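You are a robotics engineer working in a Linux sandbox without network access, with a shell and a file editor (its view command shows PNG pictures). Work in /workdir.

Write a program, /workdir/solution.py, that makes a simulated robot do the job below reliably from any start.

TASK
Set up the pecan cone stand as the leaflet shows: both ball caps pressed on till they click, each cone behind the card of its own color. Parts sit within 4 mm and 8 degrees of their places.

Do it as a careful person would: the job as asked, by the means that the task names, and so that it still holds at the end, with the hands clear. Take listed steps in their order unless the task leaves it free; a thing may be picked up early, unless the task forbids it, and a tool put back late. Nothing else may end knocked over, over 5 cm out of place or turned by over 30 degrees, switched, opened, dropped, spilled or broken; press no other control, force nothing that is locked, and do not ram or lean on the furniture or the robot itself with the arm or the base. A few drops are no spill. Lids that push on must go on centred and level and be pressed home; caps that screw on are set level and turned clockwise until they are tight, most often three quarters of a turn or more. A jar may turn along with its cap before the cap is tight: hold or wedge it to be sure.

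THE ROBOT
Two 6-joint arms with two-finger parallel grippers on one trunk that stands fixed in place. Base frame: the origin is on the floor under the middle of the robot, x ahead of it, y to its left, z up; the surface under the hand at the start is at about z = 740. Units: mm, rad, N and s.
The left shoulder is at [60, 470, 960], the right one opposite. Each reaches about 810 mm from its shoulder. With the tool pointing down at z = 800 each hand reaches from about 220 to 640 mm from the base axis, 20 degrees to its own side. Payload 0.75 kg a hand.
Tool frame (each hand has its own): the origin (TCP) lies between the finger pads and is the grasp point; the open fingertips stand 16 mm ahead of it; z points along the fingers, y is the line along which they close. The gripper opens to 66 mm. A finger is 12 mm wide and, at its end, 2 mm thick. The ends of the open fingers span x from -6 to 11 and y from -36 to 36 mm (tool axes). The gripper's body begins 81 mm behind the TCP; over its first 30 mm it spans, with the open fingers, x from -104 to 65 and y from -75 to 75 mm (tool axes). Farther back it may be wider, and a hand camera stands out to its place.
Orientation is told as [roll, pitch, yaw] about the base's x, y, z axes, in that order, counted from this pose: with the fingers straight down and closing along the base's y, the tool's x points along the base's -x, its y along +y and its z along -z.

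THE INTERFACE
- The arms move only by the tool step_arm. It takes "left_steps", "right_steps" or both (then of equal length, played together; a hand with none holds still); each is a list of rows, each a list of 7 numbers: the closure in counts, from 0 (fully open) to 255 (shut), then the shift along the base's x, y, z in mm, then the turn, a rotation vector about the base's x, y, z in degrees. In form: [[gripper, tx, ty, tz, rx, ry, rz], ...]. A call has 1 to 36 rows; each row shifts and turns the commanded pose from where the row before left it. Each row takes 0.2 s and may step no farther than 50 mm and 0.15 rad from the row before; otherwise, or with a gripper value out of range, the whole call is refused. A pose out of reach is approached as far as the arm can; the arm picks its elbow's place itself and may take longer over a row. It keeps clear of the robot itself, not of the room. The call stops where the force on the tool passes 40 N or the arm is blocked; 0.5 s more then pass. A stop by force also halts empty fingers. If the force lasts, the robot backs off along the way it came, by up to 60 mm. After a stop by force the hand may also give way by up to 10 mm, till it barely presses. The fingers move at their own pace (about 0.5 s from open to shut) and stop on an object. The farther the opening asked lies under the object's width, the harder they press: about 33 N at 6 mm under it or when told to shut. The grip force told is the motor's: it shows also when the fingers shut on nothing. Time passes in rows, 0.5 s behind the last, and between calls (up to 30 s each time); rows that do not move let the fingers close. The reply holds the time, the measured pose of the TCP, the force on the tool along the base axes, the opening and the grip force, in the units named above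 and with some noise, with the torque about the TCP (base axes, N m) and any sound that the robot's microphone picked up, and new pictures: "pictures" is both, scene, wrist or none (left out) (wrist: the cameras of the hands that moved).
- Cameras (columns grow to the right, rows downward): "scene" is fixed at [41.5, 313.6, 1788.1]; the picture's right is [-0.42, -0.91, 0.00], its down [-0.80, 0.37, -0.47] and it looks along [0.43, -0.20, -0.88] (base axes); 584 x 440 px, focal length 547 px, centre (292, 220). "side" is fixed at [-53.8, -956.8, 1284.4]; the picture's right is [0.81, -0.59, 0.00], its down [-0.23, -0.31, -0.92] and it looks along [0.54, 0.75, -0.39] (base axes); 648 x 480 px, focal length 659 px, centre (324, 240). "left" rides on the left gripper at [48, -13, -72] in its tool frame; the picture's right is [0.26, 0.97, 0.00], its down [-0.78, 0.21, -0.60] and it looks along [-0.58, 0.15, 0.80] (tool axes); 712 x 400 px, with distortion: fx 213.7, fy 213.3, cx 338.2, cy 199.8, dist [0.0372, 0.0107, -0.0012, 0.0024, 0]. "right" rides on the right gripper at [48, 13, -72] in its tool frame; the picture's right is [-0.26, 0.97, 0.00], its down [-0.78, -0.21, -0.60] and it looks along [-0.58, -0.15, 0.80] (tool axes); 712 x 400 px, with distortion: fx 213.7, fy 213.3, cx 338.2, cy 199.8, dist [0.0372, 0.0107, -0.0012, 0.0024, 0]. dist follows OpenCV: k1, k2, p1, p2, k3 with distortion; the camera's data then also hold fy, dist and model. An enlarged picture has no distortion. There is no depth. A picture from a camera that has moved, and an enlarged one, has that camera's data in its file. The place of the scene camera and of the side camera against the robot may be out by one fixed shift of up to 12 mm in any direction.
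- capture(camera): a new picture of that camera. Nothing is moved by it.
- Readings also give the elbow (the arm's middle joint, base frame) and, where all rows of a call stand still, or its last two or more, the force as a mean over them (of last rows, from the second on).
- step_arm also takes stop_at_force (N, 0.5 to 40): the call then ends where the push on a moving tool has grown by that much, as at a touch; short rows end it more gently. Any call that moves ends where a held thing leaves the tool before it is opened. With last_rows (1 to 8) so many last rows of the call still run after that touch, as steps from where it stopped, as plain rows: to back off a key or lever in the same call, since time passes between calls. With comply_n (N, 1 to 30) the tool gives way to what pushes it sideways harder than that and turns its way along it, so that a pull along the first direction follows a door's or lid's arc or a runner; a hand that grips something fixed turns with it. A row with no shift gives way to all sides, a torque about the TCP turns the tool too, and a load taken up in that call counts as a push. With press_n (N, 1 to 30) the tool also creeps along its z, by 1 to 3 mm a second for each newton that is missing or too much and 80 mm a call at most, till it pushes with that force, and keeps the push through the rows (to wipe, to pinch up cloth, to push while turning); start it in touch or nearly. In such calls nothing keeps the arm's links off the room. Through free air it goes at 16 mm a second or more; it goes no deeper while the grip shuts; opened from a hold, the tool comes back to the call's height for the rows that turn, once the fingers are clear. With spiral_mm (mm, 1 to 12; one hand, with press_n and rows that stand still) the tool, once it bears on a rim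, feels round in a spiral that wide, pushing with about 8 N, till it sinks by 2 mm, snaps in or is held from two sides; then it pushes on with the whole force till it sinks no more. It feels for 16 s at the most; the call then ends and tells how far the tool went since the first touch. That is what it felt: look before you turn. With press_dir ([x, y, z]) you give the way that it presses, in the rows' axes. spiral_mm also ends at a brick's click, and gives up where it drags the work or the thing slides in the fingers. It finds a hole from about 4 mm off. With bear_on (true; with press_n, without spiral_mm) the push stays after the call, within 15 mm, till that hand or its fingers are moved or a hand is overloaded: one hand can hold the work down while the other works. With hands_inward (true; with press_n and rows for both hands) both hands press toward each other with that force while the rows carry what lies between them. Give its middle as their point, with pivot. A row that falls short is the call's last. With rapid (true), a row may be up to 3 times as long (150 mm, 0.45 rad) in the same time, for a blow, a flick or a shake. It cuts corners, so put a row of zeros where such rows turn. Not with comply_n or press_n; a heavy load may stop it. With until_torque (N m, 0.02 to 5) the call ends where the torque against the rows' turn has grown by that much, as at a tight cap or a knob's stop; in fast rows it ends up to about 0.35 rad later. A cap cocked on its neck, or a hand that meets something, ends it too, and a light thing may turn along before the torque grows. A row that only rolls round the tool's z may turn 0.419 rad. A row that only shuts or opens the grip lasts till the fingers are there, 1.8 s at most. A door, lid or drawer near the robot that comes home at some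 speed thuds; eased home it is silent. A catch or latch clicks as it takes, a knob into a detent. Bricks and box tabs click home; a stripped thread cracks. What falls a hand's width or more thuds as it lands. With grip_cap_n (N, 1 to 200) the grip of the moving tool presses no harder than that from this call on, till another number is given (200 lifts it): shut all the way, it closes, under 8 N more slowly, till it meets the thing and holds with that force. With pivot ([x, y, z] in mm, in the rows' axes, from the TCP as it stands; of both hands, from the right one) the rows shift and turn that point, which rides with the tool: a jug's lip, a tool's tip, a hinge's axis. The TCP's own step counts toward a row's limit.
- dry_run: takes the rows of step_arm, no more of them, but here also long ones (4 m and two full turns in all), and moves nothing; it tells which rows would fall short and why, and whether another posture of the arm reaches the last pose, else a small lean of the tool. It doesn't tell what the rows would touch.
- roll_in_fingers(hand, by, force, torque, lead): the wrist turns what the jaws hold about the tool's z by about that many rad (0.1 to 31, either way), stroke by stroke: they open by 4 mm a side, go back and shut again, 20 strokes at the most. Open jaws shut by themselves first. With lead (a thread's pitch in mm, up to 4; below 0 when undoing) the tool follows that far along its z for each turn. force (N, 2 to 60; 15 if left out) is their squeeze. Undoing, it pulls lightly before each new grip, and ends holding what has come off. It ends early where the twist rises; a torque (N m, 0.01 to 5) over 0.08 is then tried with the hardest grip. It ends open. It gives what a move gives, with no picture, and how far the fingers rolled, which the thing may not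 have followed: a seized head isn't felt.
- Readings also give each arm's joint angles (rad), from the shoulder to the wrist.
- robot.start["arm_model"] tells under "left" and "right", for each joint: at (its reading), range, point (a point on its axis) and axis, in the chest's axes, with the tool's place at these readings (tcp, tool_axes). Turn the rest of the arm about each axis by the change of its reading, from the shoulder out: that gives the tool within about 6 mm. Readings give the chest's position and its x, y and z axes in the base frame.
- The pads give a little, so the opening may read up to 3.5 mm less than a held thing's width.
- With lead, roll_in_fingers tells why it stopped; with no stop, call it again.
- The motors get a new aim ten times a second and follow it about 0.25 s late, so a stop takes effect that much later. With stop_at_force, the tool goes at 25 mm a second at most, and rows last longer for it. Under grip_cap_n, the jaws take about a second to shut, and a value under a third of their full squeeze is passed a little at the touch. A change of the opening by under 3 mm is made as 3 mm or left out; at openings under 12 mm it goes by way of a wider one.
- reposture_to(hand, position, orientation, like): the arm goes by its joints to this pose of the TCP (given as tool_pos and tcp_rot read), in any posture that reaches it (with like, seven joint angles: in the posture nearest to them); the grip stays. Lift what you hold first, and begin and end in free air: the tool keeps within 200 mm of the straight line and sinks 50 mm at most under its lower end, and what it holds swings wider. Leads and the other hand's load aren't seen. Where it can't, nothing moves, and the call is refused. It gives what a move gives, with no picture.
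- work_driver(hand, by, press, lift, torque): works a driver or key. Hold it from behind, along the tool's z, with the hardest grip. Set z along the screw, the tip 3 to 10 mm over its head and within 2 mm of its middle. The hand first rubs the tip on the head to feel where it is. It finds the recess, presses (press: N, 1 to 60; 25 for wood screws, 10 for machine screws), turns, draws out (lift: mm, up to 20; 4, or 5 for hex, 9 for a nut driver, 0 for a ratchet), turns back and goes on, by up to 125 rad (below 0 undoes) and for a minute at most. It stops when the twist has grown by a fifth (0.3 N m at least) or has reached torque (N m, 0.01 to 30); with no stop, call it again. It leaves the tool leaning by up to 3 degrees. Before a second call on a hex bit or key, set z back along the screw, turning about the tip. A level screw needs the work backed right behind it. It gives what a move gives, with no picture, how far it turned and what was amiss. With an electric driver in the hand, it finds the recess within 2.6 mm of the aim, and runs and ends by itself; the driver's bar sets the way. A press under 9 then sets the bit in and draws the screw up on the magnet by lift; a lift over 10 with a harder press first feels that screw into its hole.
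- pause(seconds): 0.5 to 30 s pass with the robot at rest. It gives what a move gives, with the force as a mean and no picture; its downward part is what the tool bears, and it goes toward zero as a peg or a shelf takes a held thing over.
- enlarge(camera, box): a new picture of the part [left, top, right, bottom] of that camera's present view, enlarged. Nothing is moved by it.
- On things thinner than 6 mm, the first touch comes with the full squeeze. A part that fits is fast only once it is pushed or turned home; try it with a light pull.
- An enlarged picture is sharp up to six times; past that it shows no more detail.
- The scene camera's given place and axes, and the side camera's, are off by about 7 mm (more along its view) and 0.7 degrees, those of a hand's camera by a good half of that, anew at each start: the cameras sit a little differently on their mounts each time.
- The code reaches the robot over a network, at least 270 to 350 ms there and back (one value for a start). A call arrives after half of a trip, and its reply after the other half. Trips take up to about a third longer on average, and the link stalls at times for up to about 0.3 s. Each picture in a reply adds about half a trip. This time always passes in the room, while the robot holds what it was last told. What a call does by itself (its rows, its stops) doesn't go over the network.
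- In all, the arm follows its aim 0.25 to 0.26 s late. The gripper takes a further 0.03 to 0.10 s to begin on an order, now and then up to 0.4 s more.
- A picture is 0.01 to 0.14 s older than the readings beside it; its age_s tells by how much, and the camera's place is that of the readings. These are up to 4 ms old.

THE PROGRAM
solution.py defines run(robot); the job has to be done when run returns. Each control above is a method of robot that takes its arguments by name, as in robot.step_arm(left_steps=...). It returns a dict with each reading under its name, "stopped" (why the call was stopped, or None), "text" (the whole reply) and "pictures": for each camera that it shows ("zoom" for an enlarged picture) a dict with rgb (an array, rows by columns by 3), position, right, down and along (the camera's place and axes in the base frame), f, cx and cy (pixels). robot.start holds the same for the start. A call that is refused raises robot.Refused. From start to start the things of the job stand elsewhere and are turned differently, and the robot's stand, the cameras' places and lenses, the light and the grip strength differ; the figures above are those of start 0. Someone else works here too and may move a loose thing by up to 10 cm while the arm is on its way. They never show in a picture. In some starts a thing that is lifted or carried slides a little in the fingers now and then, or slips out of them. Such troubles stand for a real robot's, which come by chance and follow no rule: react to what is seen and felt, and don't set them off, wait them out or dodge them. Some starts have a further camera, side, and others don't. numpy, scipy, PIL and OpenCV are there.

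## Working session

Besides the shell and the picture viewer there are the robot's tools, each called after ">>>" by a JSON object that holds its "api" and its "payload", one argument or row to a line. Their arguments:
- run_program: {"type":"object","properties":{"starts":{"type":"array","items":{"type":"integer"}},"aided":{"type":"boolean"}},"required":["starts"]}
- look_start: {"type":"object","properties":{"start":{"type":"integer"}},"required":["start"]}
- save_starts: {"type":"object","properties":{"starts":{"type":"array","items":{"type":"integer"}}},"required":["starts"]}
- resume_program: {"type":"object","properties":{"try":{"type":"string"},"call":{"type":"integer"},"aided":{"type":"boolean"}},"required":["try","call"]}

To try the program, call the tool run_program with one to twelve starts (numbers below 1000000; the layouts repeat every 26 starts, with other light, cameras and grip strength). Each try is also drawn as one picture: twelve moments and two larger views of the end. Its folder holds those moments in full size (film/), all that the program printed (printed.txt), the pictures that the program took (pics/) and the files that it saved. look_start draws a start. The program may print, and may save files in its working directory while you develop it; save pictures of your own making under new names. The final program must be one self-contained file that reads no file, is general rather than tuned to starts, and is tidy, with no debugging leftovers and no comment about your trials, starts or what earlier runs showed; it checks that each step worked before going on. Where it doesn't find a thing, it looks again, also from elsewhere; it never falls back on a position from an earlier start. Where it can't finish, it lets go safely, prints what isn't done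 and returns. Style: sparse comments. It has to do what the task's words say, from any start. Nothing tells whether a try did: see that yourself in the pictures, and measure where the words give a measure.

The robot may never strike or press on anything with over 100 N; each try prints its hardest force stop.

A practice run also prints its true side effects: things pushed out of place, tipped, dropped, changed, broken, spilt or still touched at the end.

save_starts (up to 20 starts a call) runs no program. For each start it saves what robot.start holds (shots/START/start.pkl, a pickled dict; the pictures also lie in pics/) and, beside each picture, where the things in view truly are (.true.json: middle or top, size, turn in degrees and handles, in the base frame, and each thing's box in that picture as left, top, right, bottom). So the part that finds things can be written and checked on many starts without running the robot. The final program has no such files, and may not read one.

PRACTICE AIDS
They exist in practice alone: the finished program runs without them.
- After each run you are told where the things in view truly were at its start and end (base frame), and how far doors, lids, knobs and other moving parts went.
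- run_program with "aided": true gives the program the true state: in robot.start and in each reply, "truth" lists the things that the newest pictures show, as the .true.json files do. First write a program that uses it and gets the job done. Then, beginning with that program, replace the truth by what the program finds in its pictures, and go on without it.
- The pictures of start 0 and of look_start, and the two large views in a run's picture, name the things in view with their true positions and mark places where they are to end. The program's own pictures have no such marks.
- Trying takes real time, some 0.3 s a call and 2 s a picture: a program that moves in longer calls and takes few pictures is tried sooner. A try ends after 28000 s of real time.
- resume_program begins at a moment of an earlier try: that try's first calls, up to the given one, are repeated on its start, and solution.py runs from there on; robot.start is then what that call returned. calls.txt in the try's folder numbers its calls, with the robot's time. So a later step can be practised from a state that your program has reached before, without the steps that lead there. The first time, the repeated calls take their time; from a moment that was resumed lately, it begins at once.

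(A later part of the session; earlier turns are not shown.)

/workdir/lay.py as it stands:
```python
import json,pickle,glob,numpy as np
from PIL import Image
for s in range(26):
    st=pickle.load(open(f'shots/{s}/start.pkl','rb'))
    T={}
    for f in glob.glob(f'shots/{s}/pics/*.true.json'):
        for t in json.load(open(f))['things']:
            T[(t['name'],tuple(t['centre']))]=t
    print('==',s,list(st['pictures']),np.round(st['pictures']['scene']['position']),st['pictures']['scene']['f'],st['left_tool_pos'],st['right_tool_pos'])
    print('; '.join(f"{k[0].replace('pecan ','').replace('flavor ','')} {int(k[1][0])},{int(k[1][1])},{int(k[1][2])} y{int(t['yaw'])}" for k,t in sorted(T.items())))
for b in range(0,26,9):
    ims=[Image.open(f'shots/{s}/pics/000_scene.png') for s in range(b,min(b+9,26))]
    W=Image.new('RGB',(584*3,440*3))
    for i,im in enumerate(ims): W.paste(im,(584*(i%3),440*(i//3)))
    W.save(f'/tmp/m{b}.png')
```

>>> {"api": "run_program", "payload": {
  "starts": [0],
  "aided": true
}}

```text
start 0: the program ran to its end; ended at 5 s after 8 calls; force stops 0; side effects: none; picture: runs/004_start0/film.png
truly, at the start (base frame, mm): stand base middle [592.0, 70.0, 748.0], turned -85.0 degrees; end board middle [510.0, -123.0, 812.0], turned -86.0 degrees; cone shelf middle [355.0, 70.0, 745.0], turned -90.0 degrees; sign post middle [558.0, -220.0, 788.0], turned -86.0 degrees; end board middle [513.0, -173.0, 812.0], turned -86.0 degrees; cone shelf middle [441.0, 55.0, 745.0], turned -92.0 degrees; sign post middle [474.0, -225.0, 788.0], turned -86.0 degrees; sign board middle [516.0, -409.0, 762.0], turned -164.0 degrees; red pecan cone middle [455.0, 255.0, 753.0], turned -90.0 degrees; red pecan cone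 middle [615.0, 331.0, 753.0], turned -90.0 degrees; red flavor card middle [524.0, -286.0, 766.0], turned -86.0 degrees; green pecan cone middle [455.0, 331.0, 753.0], turned -90.0 degrees; green pecan cone middle [615.0, 407.0, 753.0], turned -90.0 degrees; green flavor card middle [572.0, -283.0, 766.0], turned -86.0 degrees; blue pecan cone middle [455.0, 407.0, 753.0], turned -90.0 degrees; blue pecan cone middle [615.0, 255.0, 753.0], turned -90.0 degrees
truly, at the end (base frame, mm): stand base middle [592.0, 70.0, 748.0], turned -85.0 degrees; end board middle [510.0, -123.0, 812.0], turned -86.0 degrees; cone shelf middle [355.0, 70.0, 745.0], turned -90.0 degrees; sign post middle [558.0, -220.0, 788.0], turned -86.0 degrees; end board middle [513.0, -173.0, 812.0], turned -86.0 degrees; cone shelf middle [441.0, 55.0, 745.0], turned -92.0 degrees; sign post middle [474.0, -225.0, 788.0], turned -86.0 degrees; sign board middle [516.0, -409.0, 762.0], turned -164.0 degrees; red pecan cone middle [455.0, 255.0, 753.0], turned -90.0 degrees; red pecan cone middle [615.0, 331.0, 753.0], turned -90.0 degrees; red flavor card middle [524.0, -286.0, 766.0], turned -86.0 degrees; green pecan cone middle [455.0, 331.0, 753.0], turned -90.0 degrees; green pecan cone middle [615.0, 407.0, 753.0], turned -90.0 degrees; green flavor card middle [572.0, -283.0, 766.0], turned -86.0 degrees; blue pecan cone middle [455.0, 407.0, 753.0], turned -90.0 degrees; blue pecan cone middle [615.0, 255.0, 753.0], turned -90.0 degrees
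op_z': [746.0, 878.0]}, {'name': 'cone shelf', 'centre': [355.0, 70.0, 745.0], 'size': [250.0, 54.0, 10.0], 'yaw': -90.0, 'tilt': 0, 'foot_top_z': [740.0, 750.0]}, {'name': 'sign post', 'centre': [558.0, -220.0, 788.0], 'size': [18.0, 18.0, 85.0], 'yaw': -86.0, 'tilt': 0, 'foot_top_z': [746.0, 831.0]}, {'name': 'end board', 'centre': [513.0, -173.0, 812.0], 'size': [10.0, 128.0, 132.0], 'yaw': -86.0, 'tilt': 0, 'foot_top_z': [746.0, 878.0]}, {'name': 'cone shelf', 'centre': [441.0, 55.0, 745.0], 'size': [250.0, 54.0, 10.0], 'yaw': -92.0, 'tilt': 0, 'foot_top_z': [740.0, 750.0]}, {'name': 'sign post', 'centre': [474.0, -225.0, 788.0], 'size': [18.0, 18.0, 85.0], 'yaw': -86.0, 'tilt': 0, 'foot_top_z': [746.0, 831.0]}, {'name': 'sign board', 'centre': [516.0, -409.0, 762.0], 'size': [250.0, 16.0, 44.0], 'yaw': -164.0, 'tilt': 0, 'foot_top_z': [740.0, 784.0]}, {'name': 'red pecan cone', 'centre': [455.0, 255.0, 753.0], 'size': [47.0, 47.0, 122.0], 'yaw': -90.0, 'tilt': 79, 'foot_top_z': [718.0, 788.0]}, {'name': 'red pecan cone', 'centre': [615.0, 331.0, 753.0], 'size': [47.0, 47.0, 122.0], 'yaw': -90.0, 'tilt': 79, 'foot_top_z': [718.0, 788.0]}, {'name': 'red flavor card', 'centre': [524.0, -286.0, 766.0], 'size': [56.0, 2.0, 40.0], 'yaw': -86.0, 'tilt': 0, 'foot_top_z': [746.0, 786.0]}, {'name': 'green pecan cone', 'centre': [455.0, 331.0, 753.0], 'size': [47.0, 47.0, 122.0], 'yaw': -90.0, 'tilt': 79, 'foot_top_z': [718.0, 788.0]}, {'name': 'green pecan cone', 'centre': [615.0, 407.0, 753.0], 'size': [47.0, 47.0, 122.0], 'yaw': -90.0, 'tilt': 79, 'foot_top_z': [718.0, 788.0]}, {'name': 'green flavor card', 'centre': [572.0, -283.0, 766.0], 'size': [56.0, 2.0, 40.0], 'yaw': -86.0, 'tilt': 0, 'foot_top_z': [746.0, 786.0]}, {'name': 'blue pecan cone', 'centre': [455.0, 407.0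, 753.0], 'size': [47.0, 47.0, 122.0], 'yaw': -90.0, 'tilt': 79, 'foot_top_z': [718.0, 788.0]}, {'name': 'blue pecan cone', 'centre': [615.0, 255.0, 753.0], 'size': [47.0, 47.0, 122.0], 'yaw': -90.0, 'tilt': 79, 'foot_top_z': [718.0, 788.0]}]
['Refused', '__class__', '__delattr__', '__dict__', '__dir__', '__doc__', '__eq__', '__firstlineno__', '__format__', '__ge__', '__getattr__', '__getattribute__', '__getstate__', '__gt__', '__hash__', '__init__', '__init_subclass__', '__le__', '__lt__', '__module__', '__ne__', '__new__', '__reduce__', '__reduce_ex__', '__repr__', '__setattr__', '__sizeof__', '__static_attributes__', '__str__', '__subclasshook__', '__weakref__', '_answer', '_n', 'start']
```

```bash
cd /workdir; ls -R runs/004_start0; head -c 2500 runs/004_start0/printed.txt; cat runs/004_start0/calls.txt
```

```text
runs/004_start0:
calls.txt
cones_side.png
film
film.png
leaf.png
leaf_a.png
leaf_b.png
leaf_c.png
leaf_d.png
pics
printed.txt
rack.png
rack_side.png
solution.py

runs/004_start0/film:
00_0s.png
01_0s.png
02_0s.png
03_0s.png
04_0s.png
05_0s.png
06_5s.png
07_5s.png
08_5s.png
09_5s.png
10_5s.png
11_5s.png

runs/004_start0/pics:
000_left.json
000_left.png
000_right.json
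000_right.png
000_scene.json
000_scene.png
000_side.json
000_side.png
001_zoom.json
001_zoom.png
002_zoom.json
002_zoom.png
003_zoom.json
003_zoom.png
004_zoom.json
004_zoom.png
005_zoom.json
005_zoom.png
006_zoom.json
006_zoom.png
007_zoom.json
007_zoom.png
008_zoom.json
008_zoom.png
leaf (440, 584, 3) {'position': array([  41.5,  313.6, 1788.1]), 'right': array([-0.4204, -0.9073,  0.    ]), 'down': array([-0.7988,  0.3701, -0.4742]), 'along': array([ 0.4303, -0.1993, -0.8804]), 'f': 1093.7, 'cx': 584.0, 'cy': 420.0, 'age_s': 0.053}
leaf_a (440, 584, 3) {'position': array([  41.5,  313.6, 1788.1]), 'right': array([-0.4204, -0.9073,  0.    ]), 'down': array([-0.7988,  0.3701, -0.4742]), 'along': array([ 0.4303, -0.1993, -0.8804]), 'f': 2673.4, 'cx': 1427.6, 'cy': 733.3, 'age_s': 0.037}
leaf_b (440, 584, 3) {'position': array([  41.5,  313.6, 1788.1]), 'right': array([-0.4204, -0.9073,  0.    ]), 'down': array([-0.7988,  0.3701, -0.4742]), 'along': array([ 0.4303, -0.1993, -0.8804]), 'f': 2661.3, 'cx': 934.4, 'cy': 974.3, 'age_s': 0.055}
leaf_c (440, 584, 3) {'position': array([  41.5,  313.6, 1788.1]), 'right': array([-0.4204, -0.9073,  0.    ]), 'down': array([-0.7988,  0.3701, -0.4742]), 'along': array([ 0.4303, -0.1993, -0.8804]), 'f': 2673.4, 'cx': 1279.6, 'cy': 440.0, 'age_s': 0.026}
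leaf_d (440, 584, 3) {'position': array([  41.5,  313.6, 1788.1]), 'right': array([-0.4204, -0.9073,  0.    ]), 'down': array([-0.7988,  0.3701, -0.4742]), 'along': array([ 0.4303, -0.1993, -0.8804]), 'f': 2187.4, 'cx': 720.0, 'cy': 560.0, 'age_s': 0.051}
rack (440, 584, 3) {'position': array([  41.5,  313.6, 1788.1]), 'right': array([-0.4204, -0.9073,  0.    ]), 'down': array([-0.7988,  0.3701, -0.4742]), 'along': array([ 0.4303, -0.1993, -0.8804]), 'f': 1850.8, 'cx': -158.2, 'cy': 406.2, 'age_s': 0.045}
rack_side (480, 648, 3) {'position': array([ -53.8, -956.8, 1284.4]), 'right': array([ 0.8099, -0.5866,  0.    ]), 'down': array([-0.2277, -0.3143, -0.9216]), 'along': array([ 0.5406,  0.7464, -0.3881]), 'f': 1861.8, 'cx': 307.1, 'cy': 84.7, 'age_s': 0.053}
cones_side (480, 648, 3) {'position': array([ -53.8, -956.8, 1284.4]), 'right': array([ 0.8099, -0.5866,  0.    ]), 'down': array([-0.2277, -0.3143, -0.9216]), 'along': array([ 0.5406,  0.7464, -0.3881]), 'f': 1978.2, 'cx': 681.0, 'cy': 210.0, 'age_s': 0.054}
[{'name': 'stand base', 'centre': [592.0, 70.0, 748.0], 'size': [256.0, 172.0, 16.0], 'yaw': -85.0, 'tilt': 0, 'foot_top_z': [740.0, 756.0]}, {'name': 'end board', 'centre': [510.0, -123.0, 812.0], 'size': [10.0, 128.0, 132.0], 'yaw': -86.0, 'tilt': 0, 'foot_top_z': [746.0, 878.0]}, {'name': 'cone shelf', 'centre': [355.0, 70.0, 745.0], 'size': [250.0, 54.0, 10.0], 'yaw': -90.0, 'tilt': 0, 'foot_top_z': [740.0, 750.0]}, {'name': 'sign post', '1 0.2 s enlarge
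2 0.9 s enlarge
3 1.5 s enlarge
4 2.2 s enlarge
5 2.9 s enlarge
6 3.5 s enlarge
7 4.2 s enlarge
8 4.9 s enlarge
```

View /workdir/runs/004_start0/film.png

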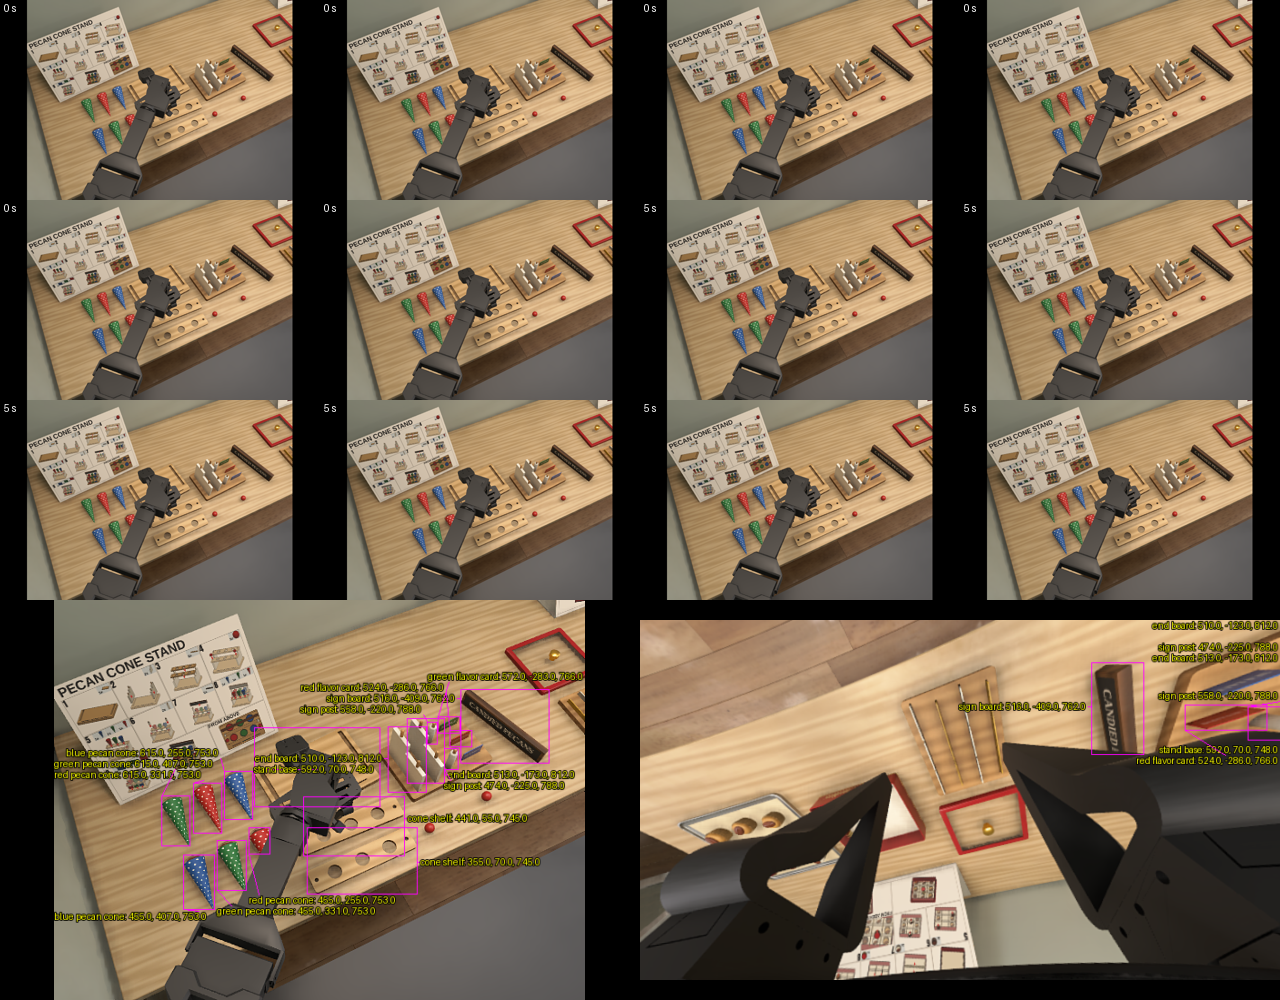

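```bash
cd /workdir; cat > mont.py <<'E'
import sys
from PIL import Image, ImageDraw
def mont(files,out,cols=2,scale=1.0,label=False):
    ims=[Image.open(f).convert('RGB') for f in files]
    ims=[im.resize((int(im.width*scale),int(im.height*scale)),Image.LANCZOS) for im in ims]
    w=max(i.width for i in ims);h=max(i.height for i in ims)
    rows=(len(ims)+cols-1)//cols
    W=Image.new('RGB',(w*cols,h*rows))
    d=ImageDraw.Draw(W)
    for i,im in enumerate(ims):
        W.paste(im,(w*(i%cols),h*(i//cols)))
        if label: d.text((w*(i%cols)+3,h*(i//cols)+3),files[i].split('/')[-1],fill=(0,255,255))
    W.save(out)
if __name__=='__main__':
    mont(sys.argv[4:],sys.argv[1],int(sys.argv[2]),float(sys.argv[3]),True)
E
R=runs/004_start0; python3 mont.py /tmp/a.png 2 1.5 $R/leaf_a.png $R/leaf_b.png $R/leaf_c.png $R/leaf_d.png;  python3 mont.py /tmp/b.png 2 1.2 $R/leaf.png $R/rack.png $R/rack_side.png $R/cones_side.png
```

```text
(no output)
```

View /tmp/a.png

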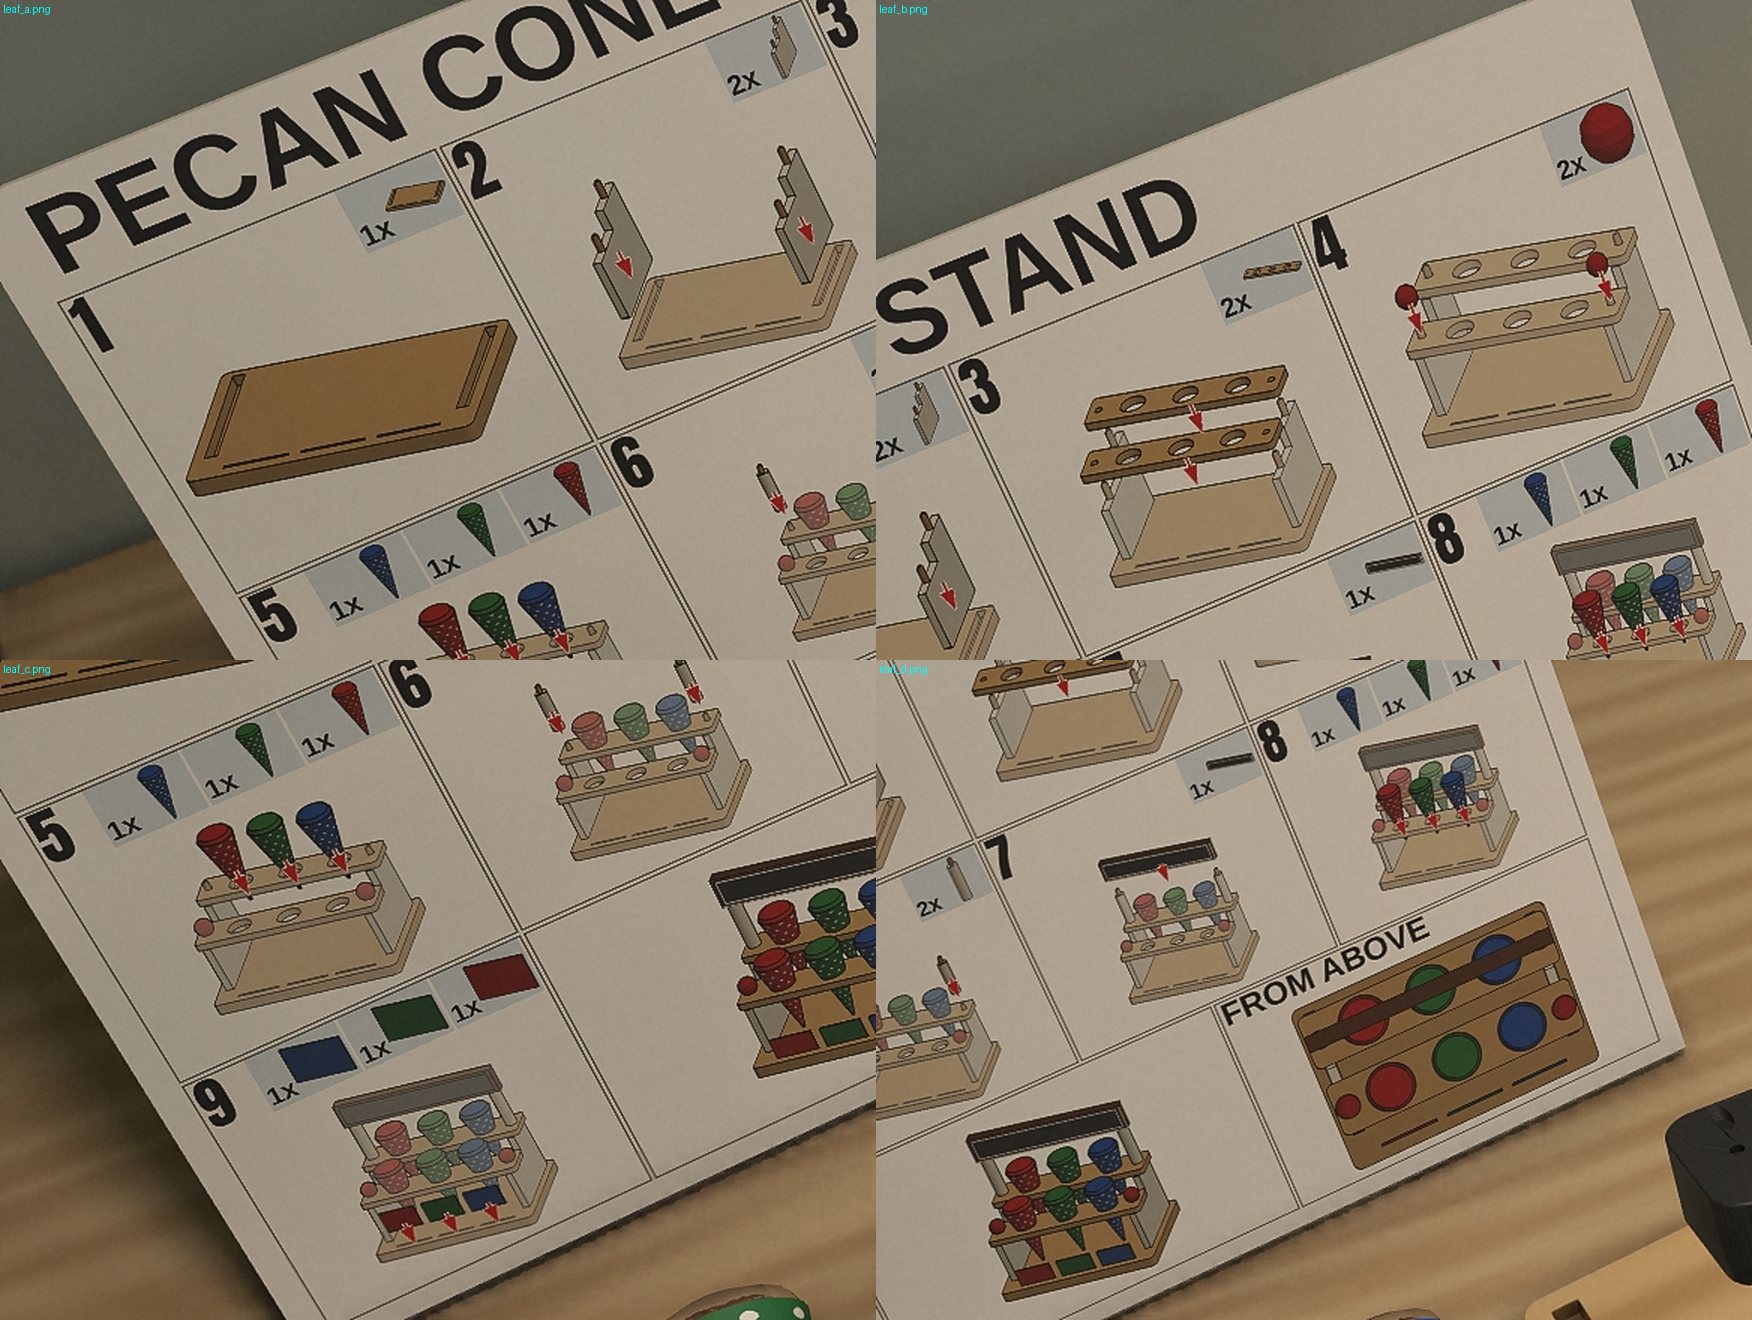

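View /tmp/b.png

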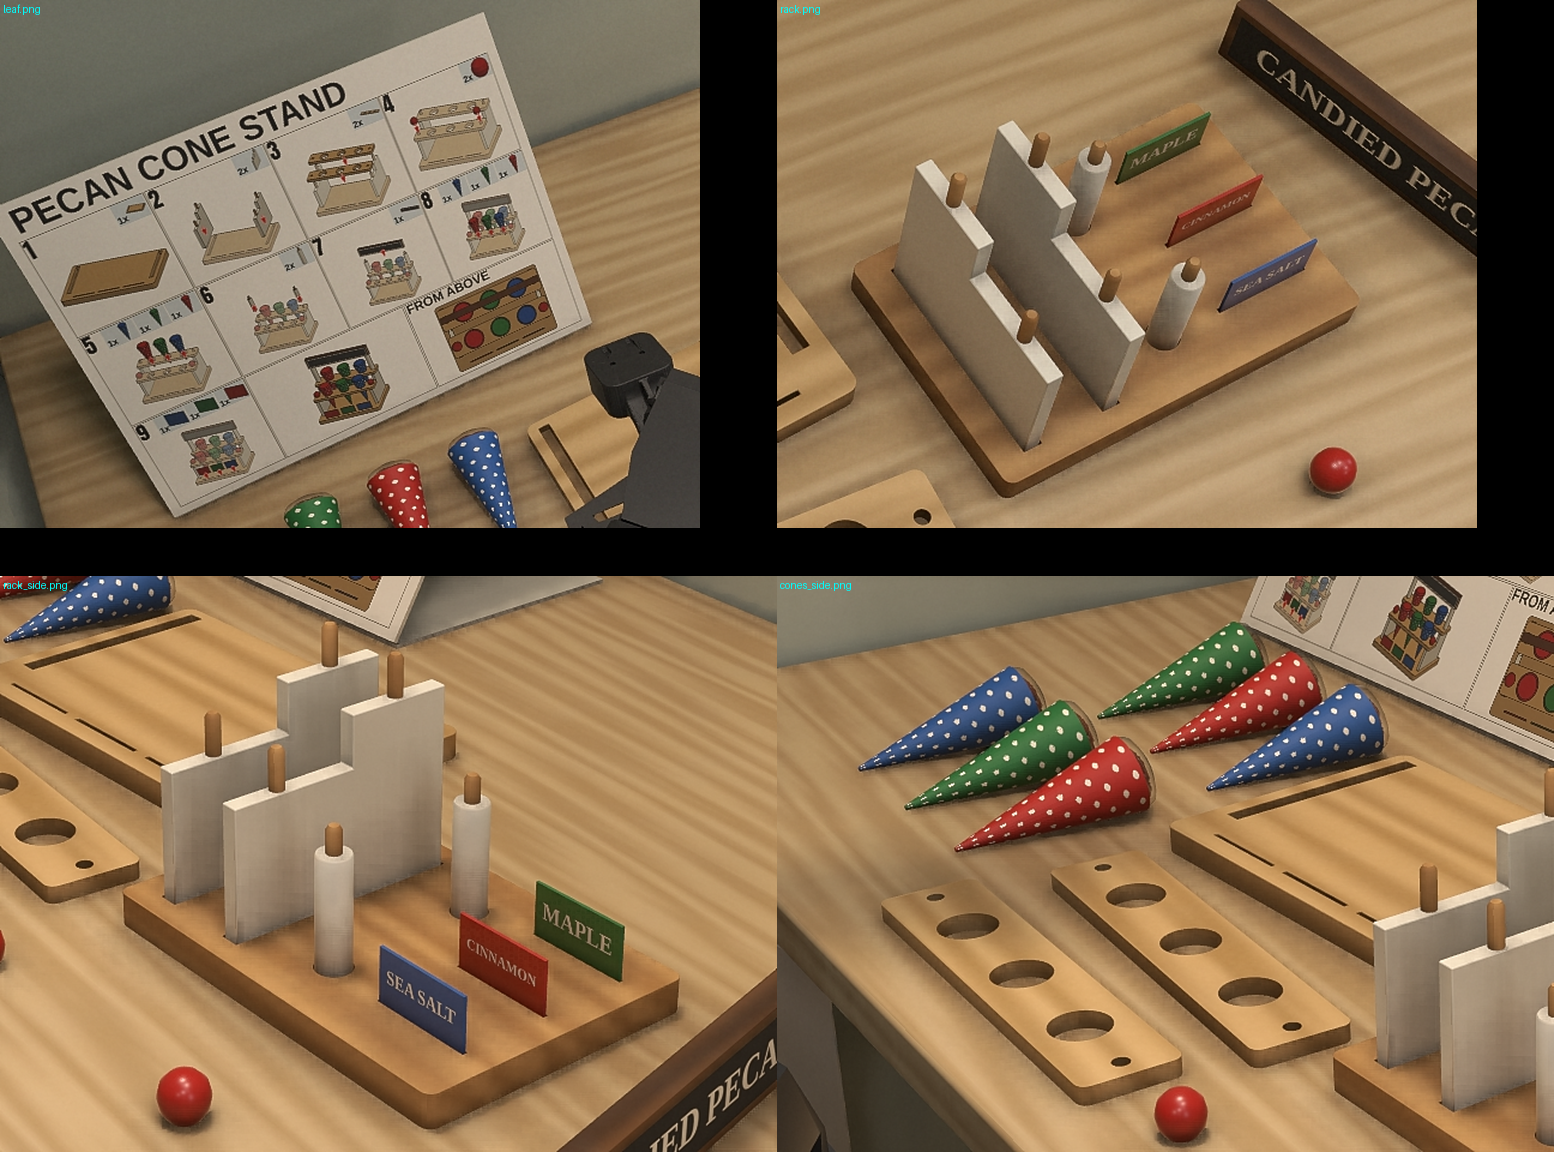

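```bash
cd /workdir; cat > solution.py <<'E'
import numpy as np, os, time, pickle, socket
from PIL import Image
def run(robot):
    print(os.getcwd(),socket.gethostname(),os.cpu_count(),os.path.exists('/workdir/lay.py'))
    def show(tag,r,h='left'):
        print(tag,r['time_s'],r[h+'_tool_pos'],r[h+'_tcp_rot'],'F',r[h+'_contact_force'],r[h+'_moment'],'q',r[h+'_joint angles'],r[h+'_gripper_width'],r['stopped'],'wall %.2f'%(time.time()-t0))
    t0=time.time()
    show('start',robot.start)
    r=robot.step_arm(left_steps=[[0,0,0,0,0,0,0]]);print(r['text']);print(r.keys())
    show('zero',r)
    for i in range(3): show('zero',robot.step_arm(left_steps=[[0,0,0,0,0,0,0]]))
    for ax in range(3):
        for d in [1]*6+[-1]*10:
            row=[0]*7; row[1+ax]=d
            show(f'ax{ax} {d}',robot.step_arm(left_steps=[row]))
    for d in [20,-20,20,-20]:
        show(f'y {d}',robot.step_arm(left_steps=[[0,0,d,0,0,0,0]]))
        show('pause',robot.pause(seconds=1))
    r=robot.dry_run(left_steps=[[0,300,-200,-150,0,0,0]]);print(r['text'],r.keys())
    def z(cam,box,name):
        r=robot.enlarge(camera=cam,box=box)
        p=r['pictures']['zoom']
        print(name,p['rgb'].shape,{k:v for k,v in p.items() if k!='rgb'},time.time()-t0)
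        Image.fromarray(p['rgb']).save(name+'.png')
    z('left',[250,100,430,200],'wl')
    z('left',[0,0,712,400],'wl_all')
    z('side',[430,170,648,400],'gr')
    r=robot.step_arm(right_steps=[[255,0,0,0,0,0,0]]*3,pictures='wrist'); print(r['text'])
    z('side',[430,170,648,400],'gr2')
E
```

```text
(no output)
```

>>> {"api": "run_program", "payload": {
  "starts": [0]
}}

```text
start 0: the program ran to its end; ended at 70 s after 66 calls; force stops 0; side effects: none; picture: runs/005_start0/film.png
truly, at the start (base frame, mm): stand base middle [592.0, 70.0, 748.0], turned -85.0 degrees; end board middle [510.0, -123.0, 812.0], turned -86.0 degrees; cone shelf middle [355.0, 70.0, 745.0], turned -90.0 degrees; sign post middle [558.0, -220.0, 788.0], turned -86.0 degrees; end board middle [513.0, -173.0, 812.0], turned -86.0 degrees; cone shelf middle [441.0, 55.0, 745.0], turned -92.0 degrees; sign post middle [474.0, -225.0, 788.0], turned -86.0 degrees; sign board middle [516.0, -409.0, 762.0], turned -164.0 degrees; red pecan cone middle [455.0, 255.0, 753.0], turned -90.0 degrees; red pecan cone middle [615.0, 331.0, 753.0], turned -90.0 degrees; red flavor card middle [524.0, -286.0, 766.0], turned -86.0 degrees; green pecan cone middle [455.0, 331.0, 753.0], turned -90.0 degrees; green pecan cone middle [615.0, 407.0, 753.0], turned -90.0 degrees; green flavor card middle [572.0, -283.0, 766.0], turned -86.0 degrees; blue pecan cone middle [455.0, 407.0, 753.0], turned -90.0 degrees; blue pecan cone middle [615.0, 255.0, 753.0], turned -90.0 degrees
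truly, at the end (base frame, mm): stand base middle [592.0, 70.0, 748.0], turned -85.0 degrees; end board middle [510.0, -123.0, 812.0], turned -86.0 degrees; cone shelf middle [355.0, 70.0, 745.0], turned -90.0 degrees; sign post middle [558.0, -220.0, 788.0], turned -86.0 degrees; end board middle [513.0, -173.0, 812.0], turned -86.0 degrees; cone shelf middle [441.0, 55.0, 745.0], turned -92.0 degrees; sign post middle [474.0, -225.0, 788.0], turned -86.0 degrees; sign board middle [516.0, -409.0, 762.0], turned -164.0 degrees; red pecan cone middle [455.0, 255.0, 753.0], turned -90.0 degrees; red pecan cone middle [615.0, 331.0, 753.0], turned -90.0 degrees; red flavor card middle [524.0, -286.0, 766.0], turned -86.0 degrees; green pecan cone middle [455.0, 331.0, 753.0], turned -90.0 degrees; green pecan cone middle [615.0, 407.0, 753.0], turned -90.0 degrees; green flavor card middle [572.0, -283.0, 766.0], turned -86.0 degrees; blue pecan cone middle [455.0, 407.0, 753.0], turned -90.0 degrees; blue pecan cone middle [615.0, 255.0, 753.0], turned -90.0 degrees
one wall 40.98
y -20 63.6 [373.8, 173.2, 978.8] [0.008, 0.013, -0.007] F [-6.8, 6.5, -3.7] [-0.11, -0.15, -0.04] q [0.757, 0.279, 0.0, 1.47, 0.002, 1.408, 0.749] 65.9 None wall 41.46
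pause 65.4 [374.2, 172.8, 979.0] [0.008, 0.013, -0.007] F [-6.0, 6.1, -3.1] [-0.08, -0.12, -0.01] q [0.757, 0.281, 0.0, 1.468, 0.002, 1.408, 0.749] 65.9 None wall 42.51
left hand would fall short: row 1 (row 1: the arm is stretched; short by 229.0 mm and 0.0 rad; no clear posture reaches the last pose from here) dict_keys(['stopped', 'text', 'left hand would fall short', 'pictures'])
wl (398, 712, 3) {'position': array([ 326.9,  160. , 1051.1]), 'right': array([-0.2483,  0.9686,  0.0117]), 'down': array([0.7844, 0.1938, 0.5892]), 'along': array([ 0.5684,  0.1554, -0.8079]), 'f': 851.1, 'cx': 350.0, 'cy': 395.5, 'age_s': 0.045} 43.810938596725464
wl_all (398, 712, 3) {'position': array([ 327. ,  160. , 1051.2]), 'right': array([-0.2483,  0.9686,  0.0116]), 'down': array([0.7844, 0.1939, 0.5893]), 'along': array([ 0.5685,  0.1553, -0.8079]), 'f': 220.1, 'cx': 346.0, 'cy': 198.0, 'age_s': 0.03} 45.03161931037903
gr (480, 648, 3) {'position': array([ -53.8, -956.8, 1284.4]), 'right': array([ 0.8099, -0.5866,  0.    ]), 'down': array([-0.2277, -0.3143, -0.9216]), 'along': array([ 0.5406,  0.7464, -0.3881]), 'f': 1376.1, 'cx': -28.2, 'cy': 146.1, 'age_s': 0.038} 46.672237396240234
time_s: 69.5
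left_tool_pos: [374.4, 172.3, 979.4]
left_tcp_rot: [0.008, 0.011, -0.007]
left_contact_force: [-5.0, 4.6, -1.8]
left_mean force: [-5.21, 5.06, -1.68]
left_moment: [-0.08, -0.09, -0.03]
left_gripper_width: 65.9
left_grip_force: 0.0
left_joint angles: [0.757, 0.283, 0.0, 1.464, 0.002, 1.408, 0.749]
left_elbow: [162.0, 373.1, 1232.2]
right_tool_pos: [348.6, -687.9, 1009.6]
right_tcp_rot: [0.016, 0.023, -0.003]
right_contact_force: [-1.9, 1.1, -0.6]
right_mean force: [-0.96, 0.9, -0.78]
right_moment: [-0.08, 0.01, -0.02]
right_gripper_width: 0.0
right_grip_force: 22.2
right_joint angles: [-0.648, 0.038, 0.0, 1.693, 0.0, 1.438, -0.644]
right_elbow: [117.1, -513.0, 1257.0]
right joints allow a turn about the tool's z of: [3.665, -2.269]
chest position: [0.1, 0.2, 959.9]
chest axes: [[1.0, 0.0, 0.0], [0.0, 1.0, 0.0], [0.0, 0.0, 1.0]]
gr2 (480, 648, 3) {'position': array([ -53.8, -956.8, 1284.4]), 'right': array([ 0.8099, -0.5866,  0.    ]), 'down': array([-0.2277, -0.3143, -0.9216]), 'along': array([ 0.5406,  0.7464, -0.3881]), 'f': 1376.1, 'cx': -28.2, 'cy': 146.1, 'age_s': 0.057} 49.90446591377258
```

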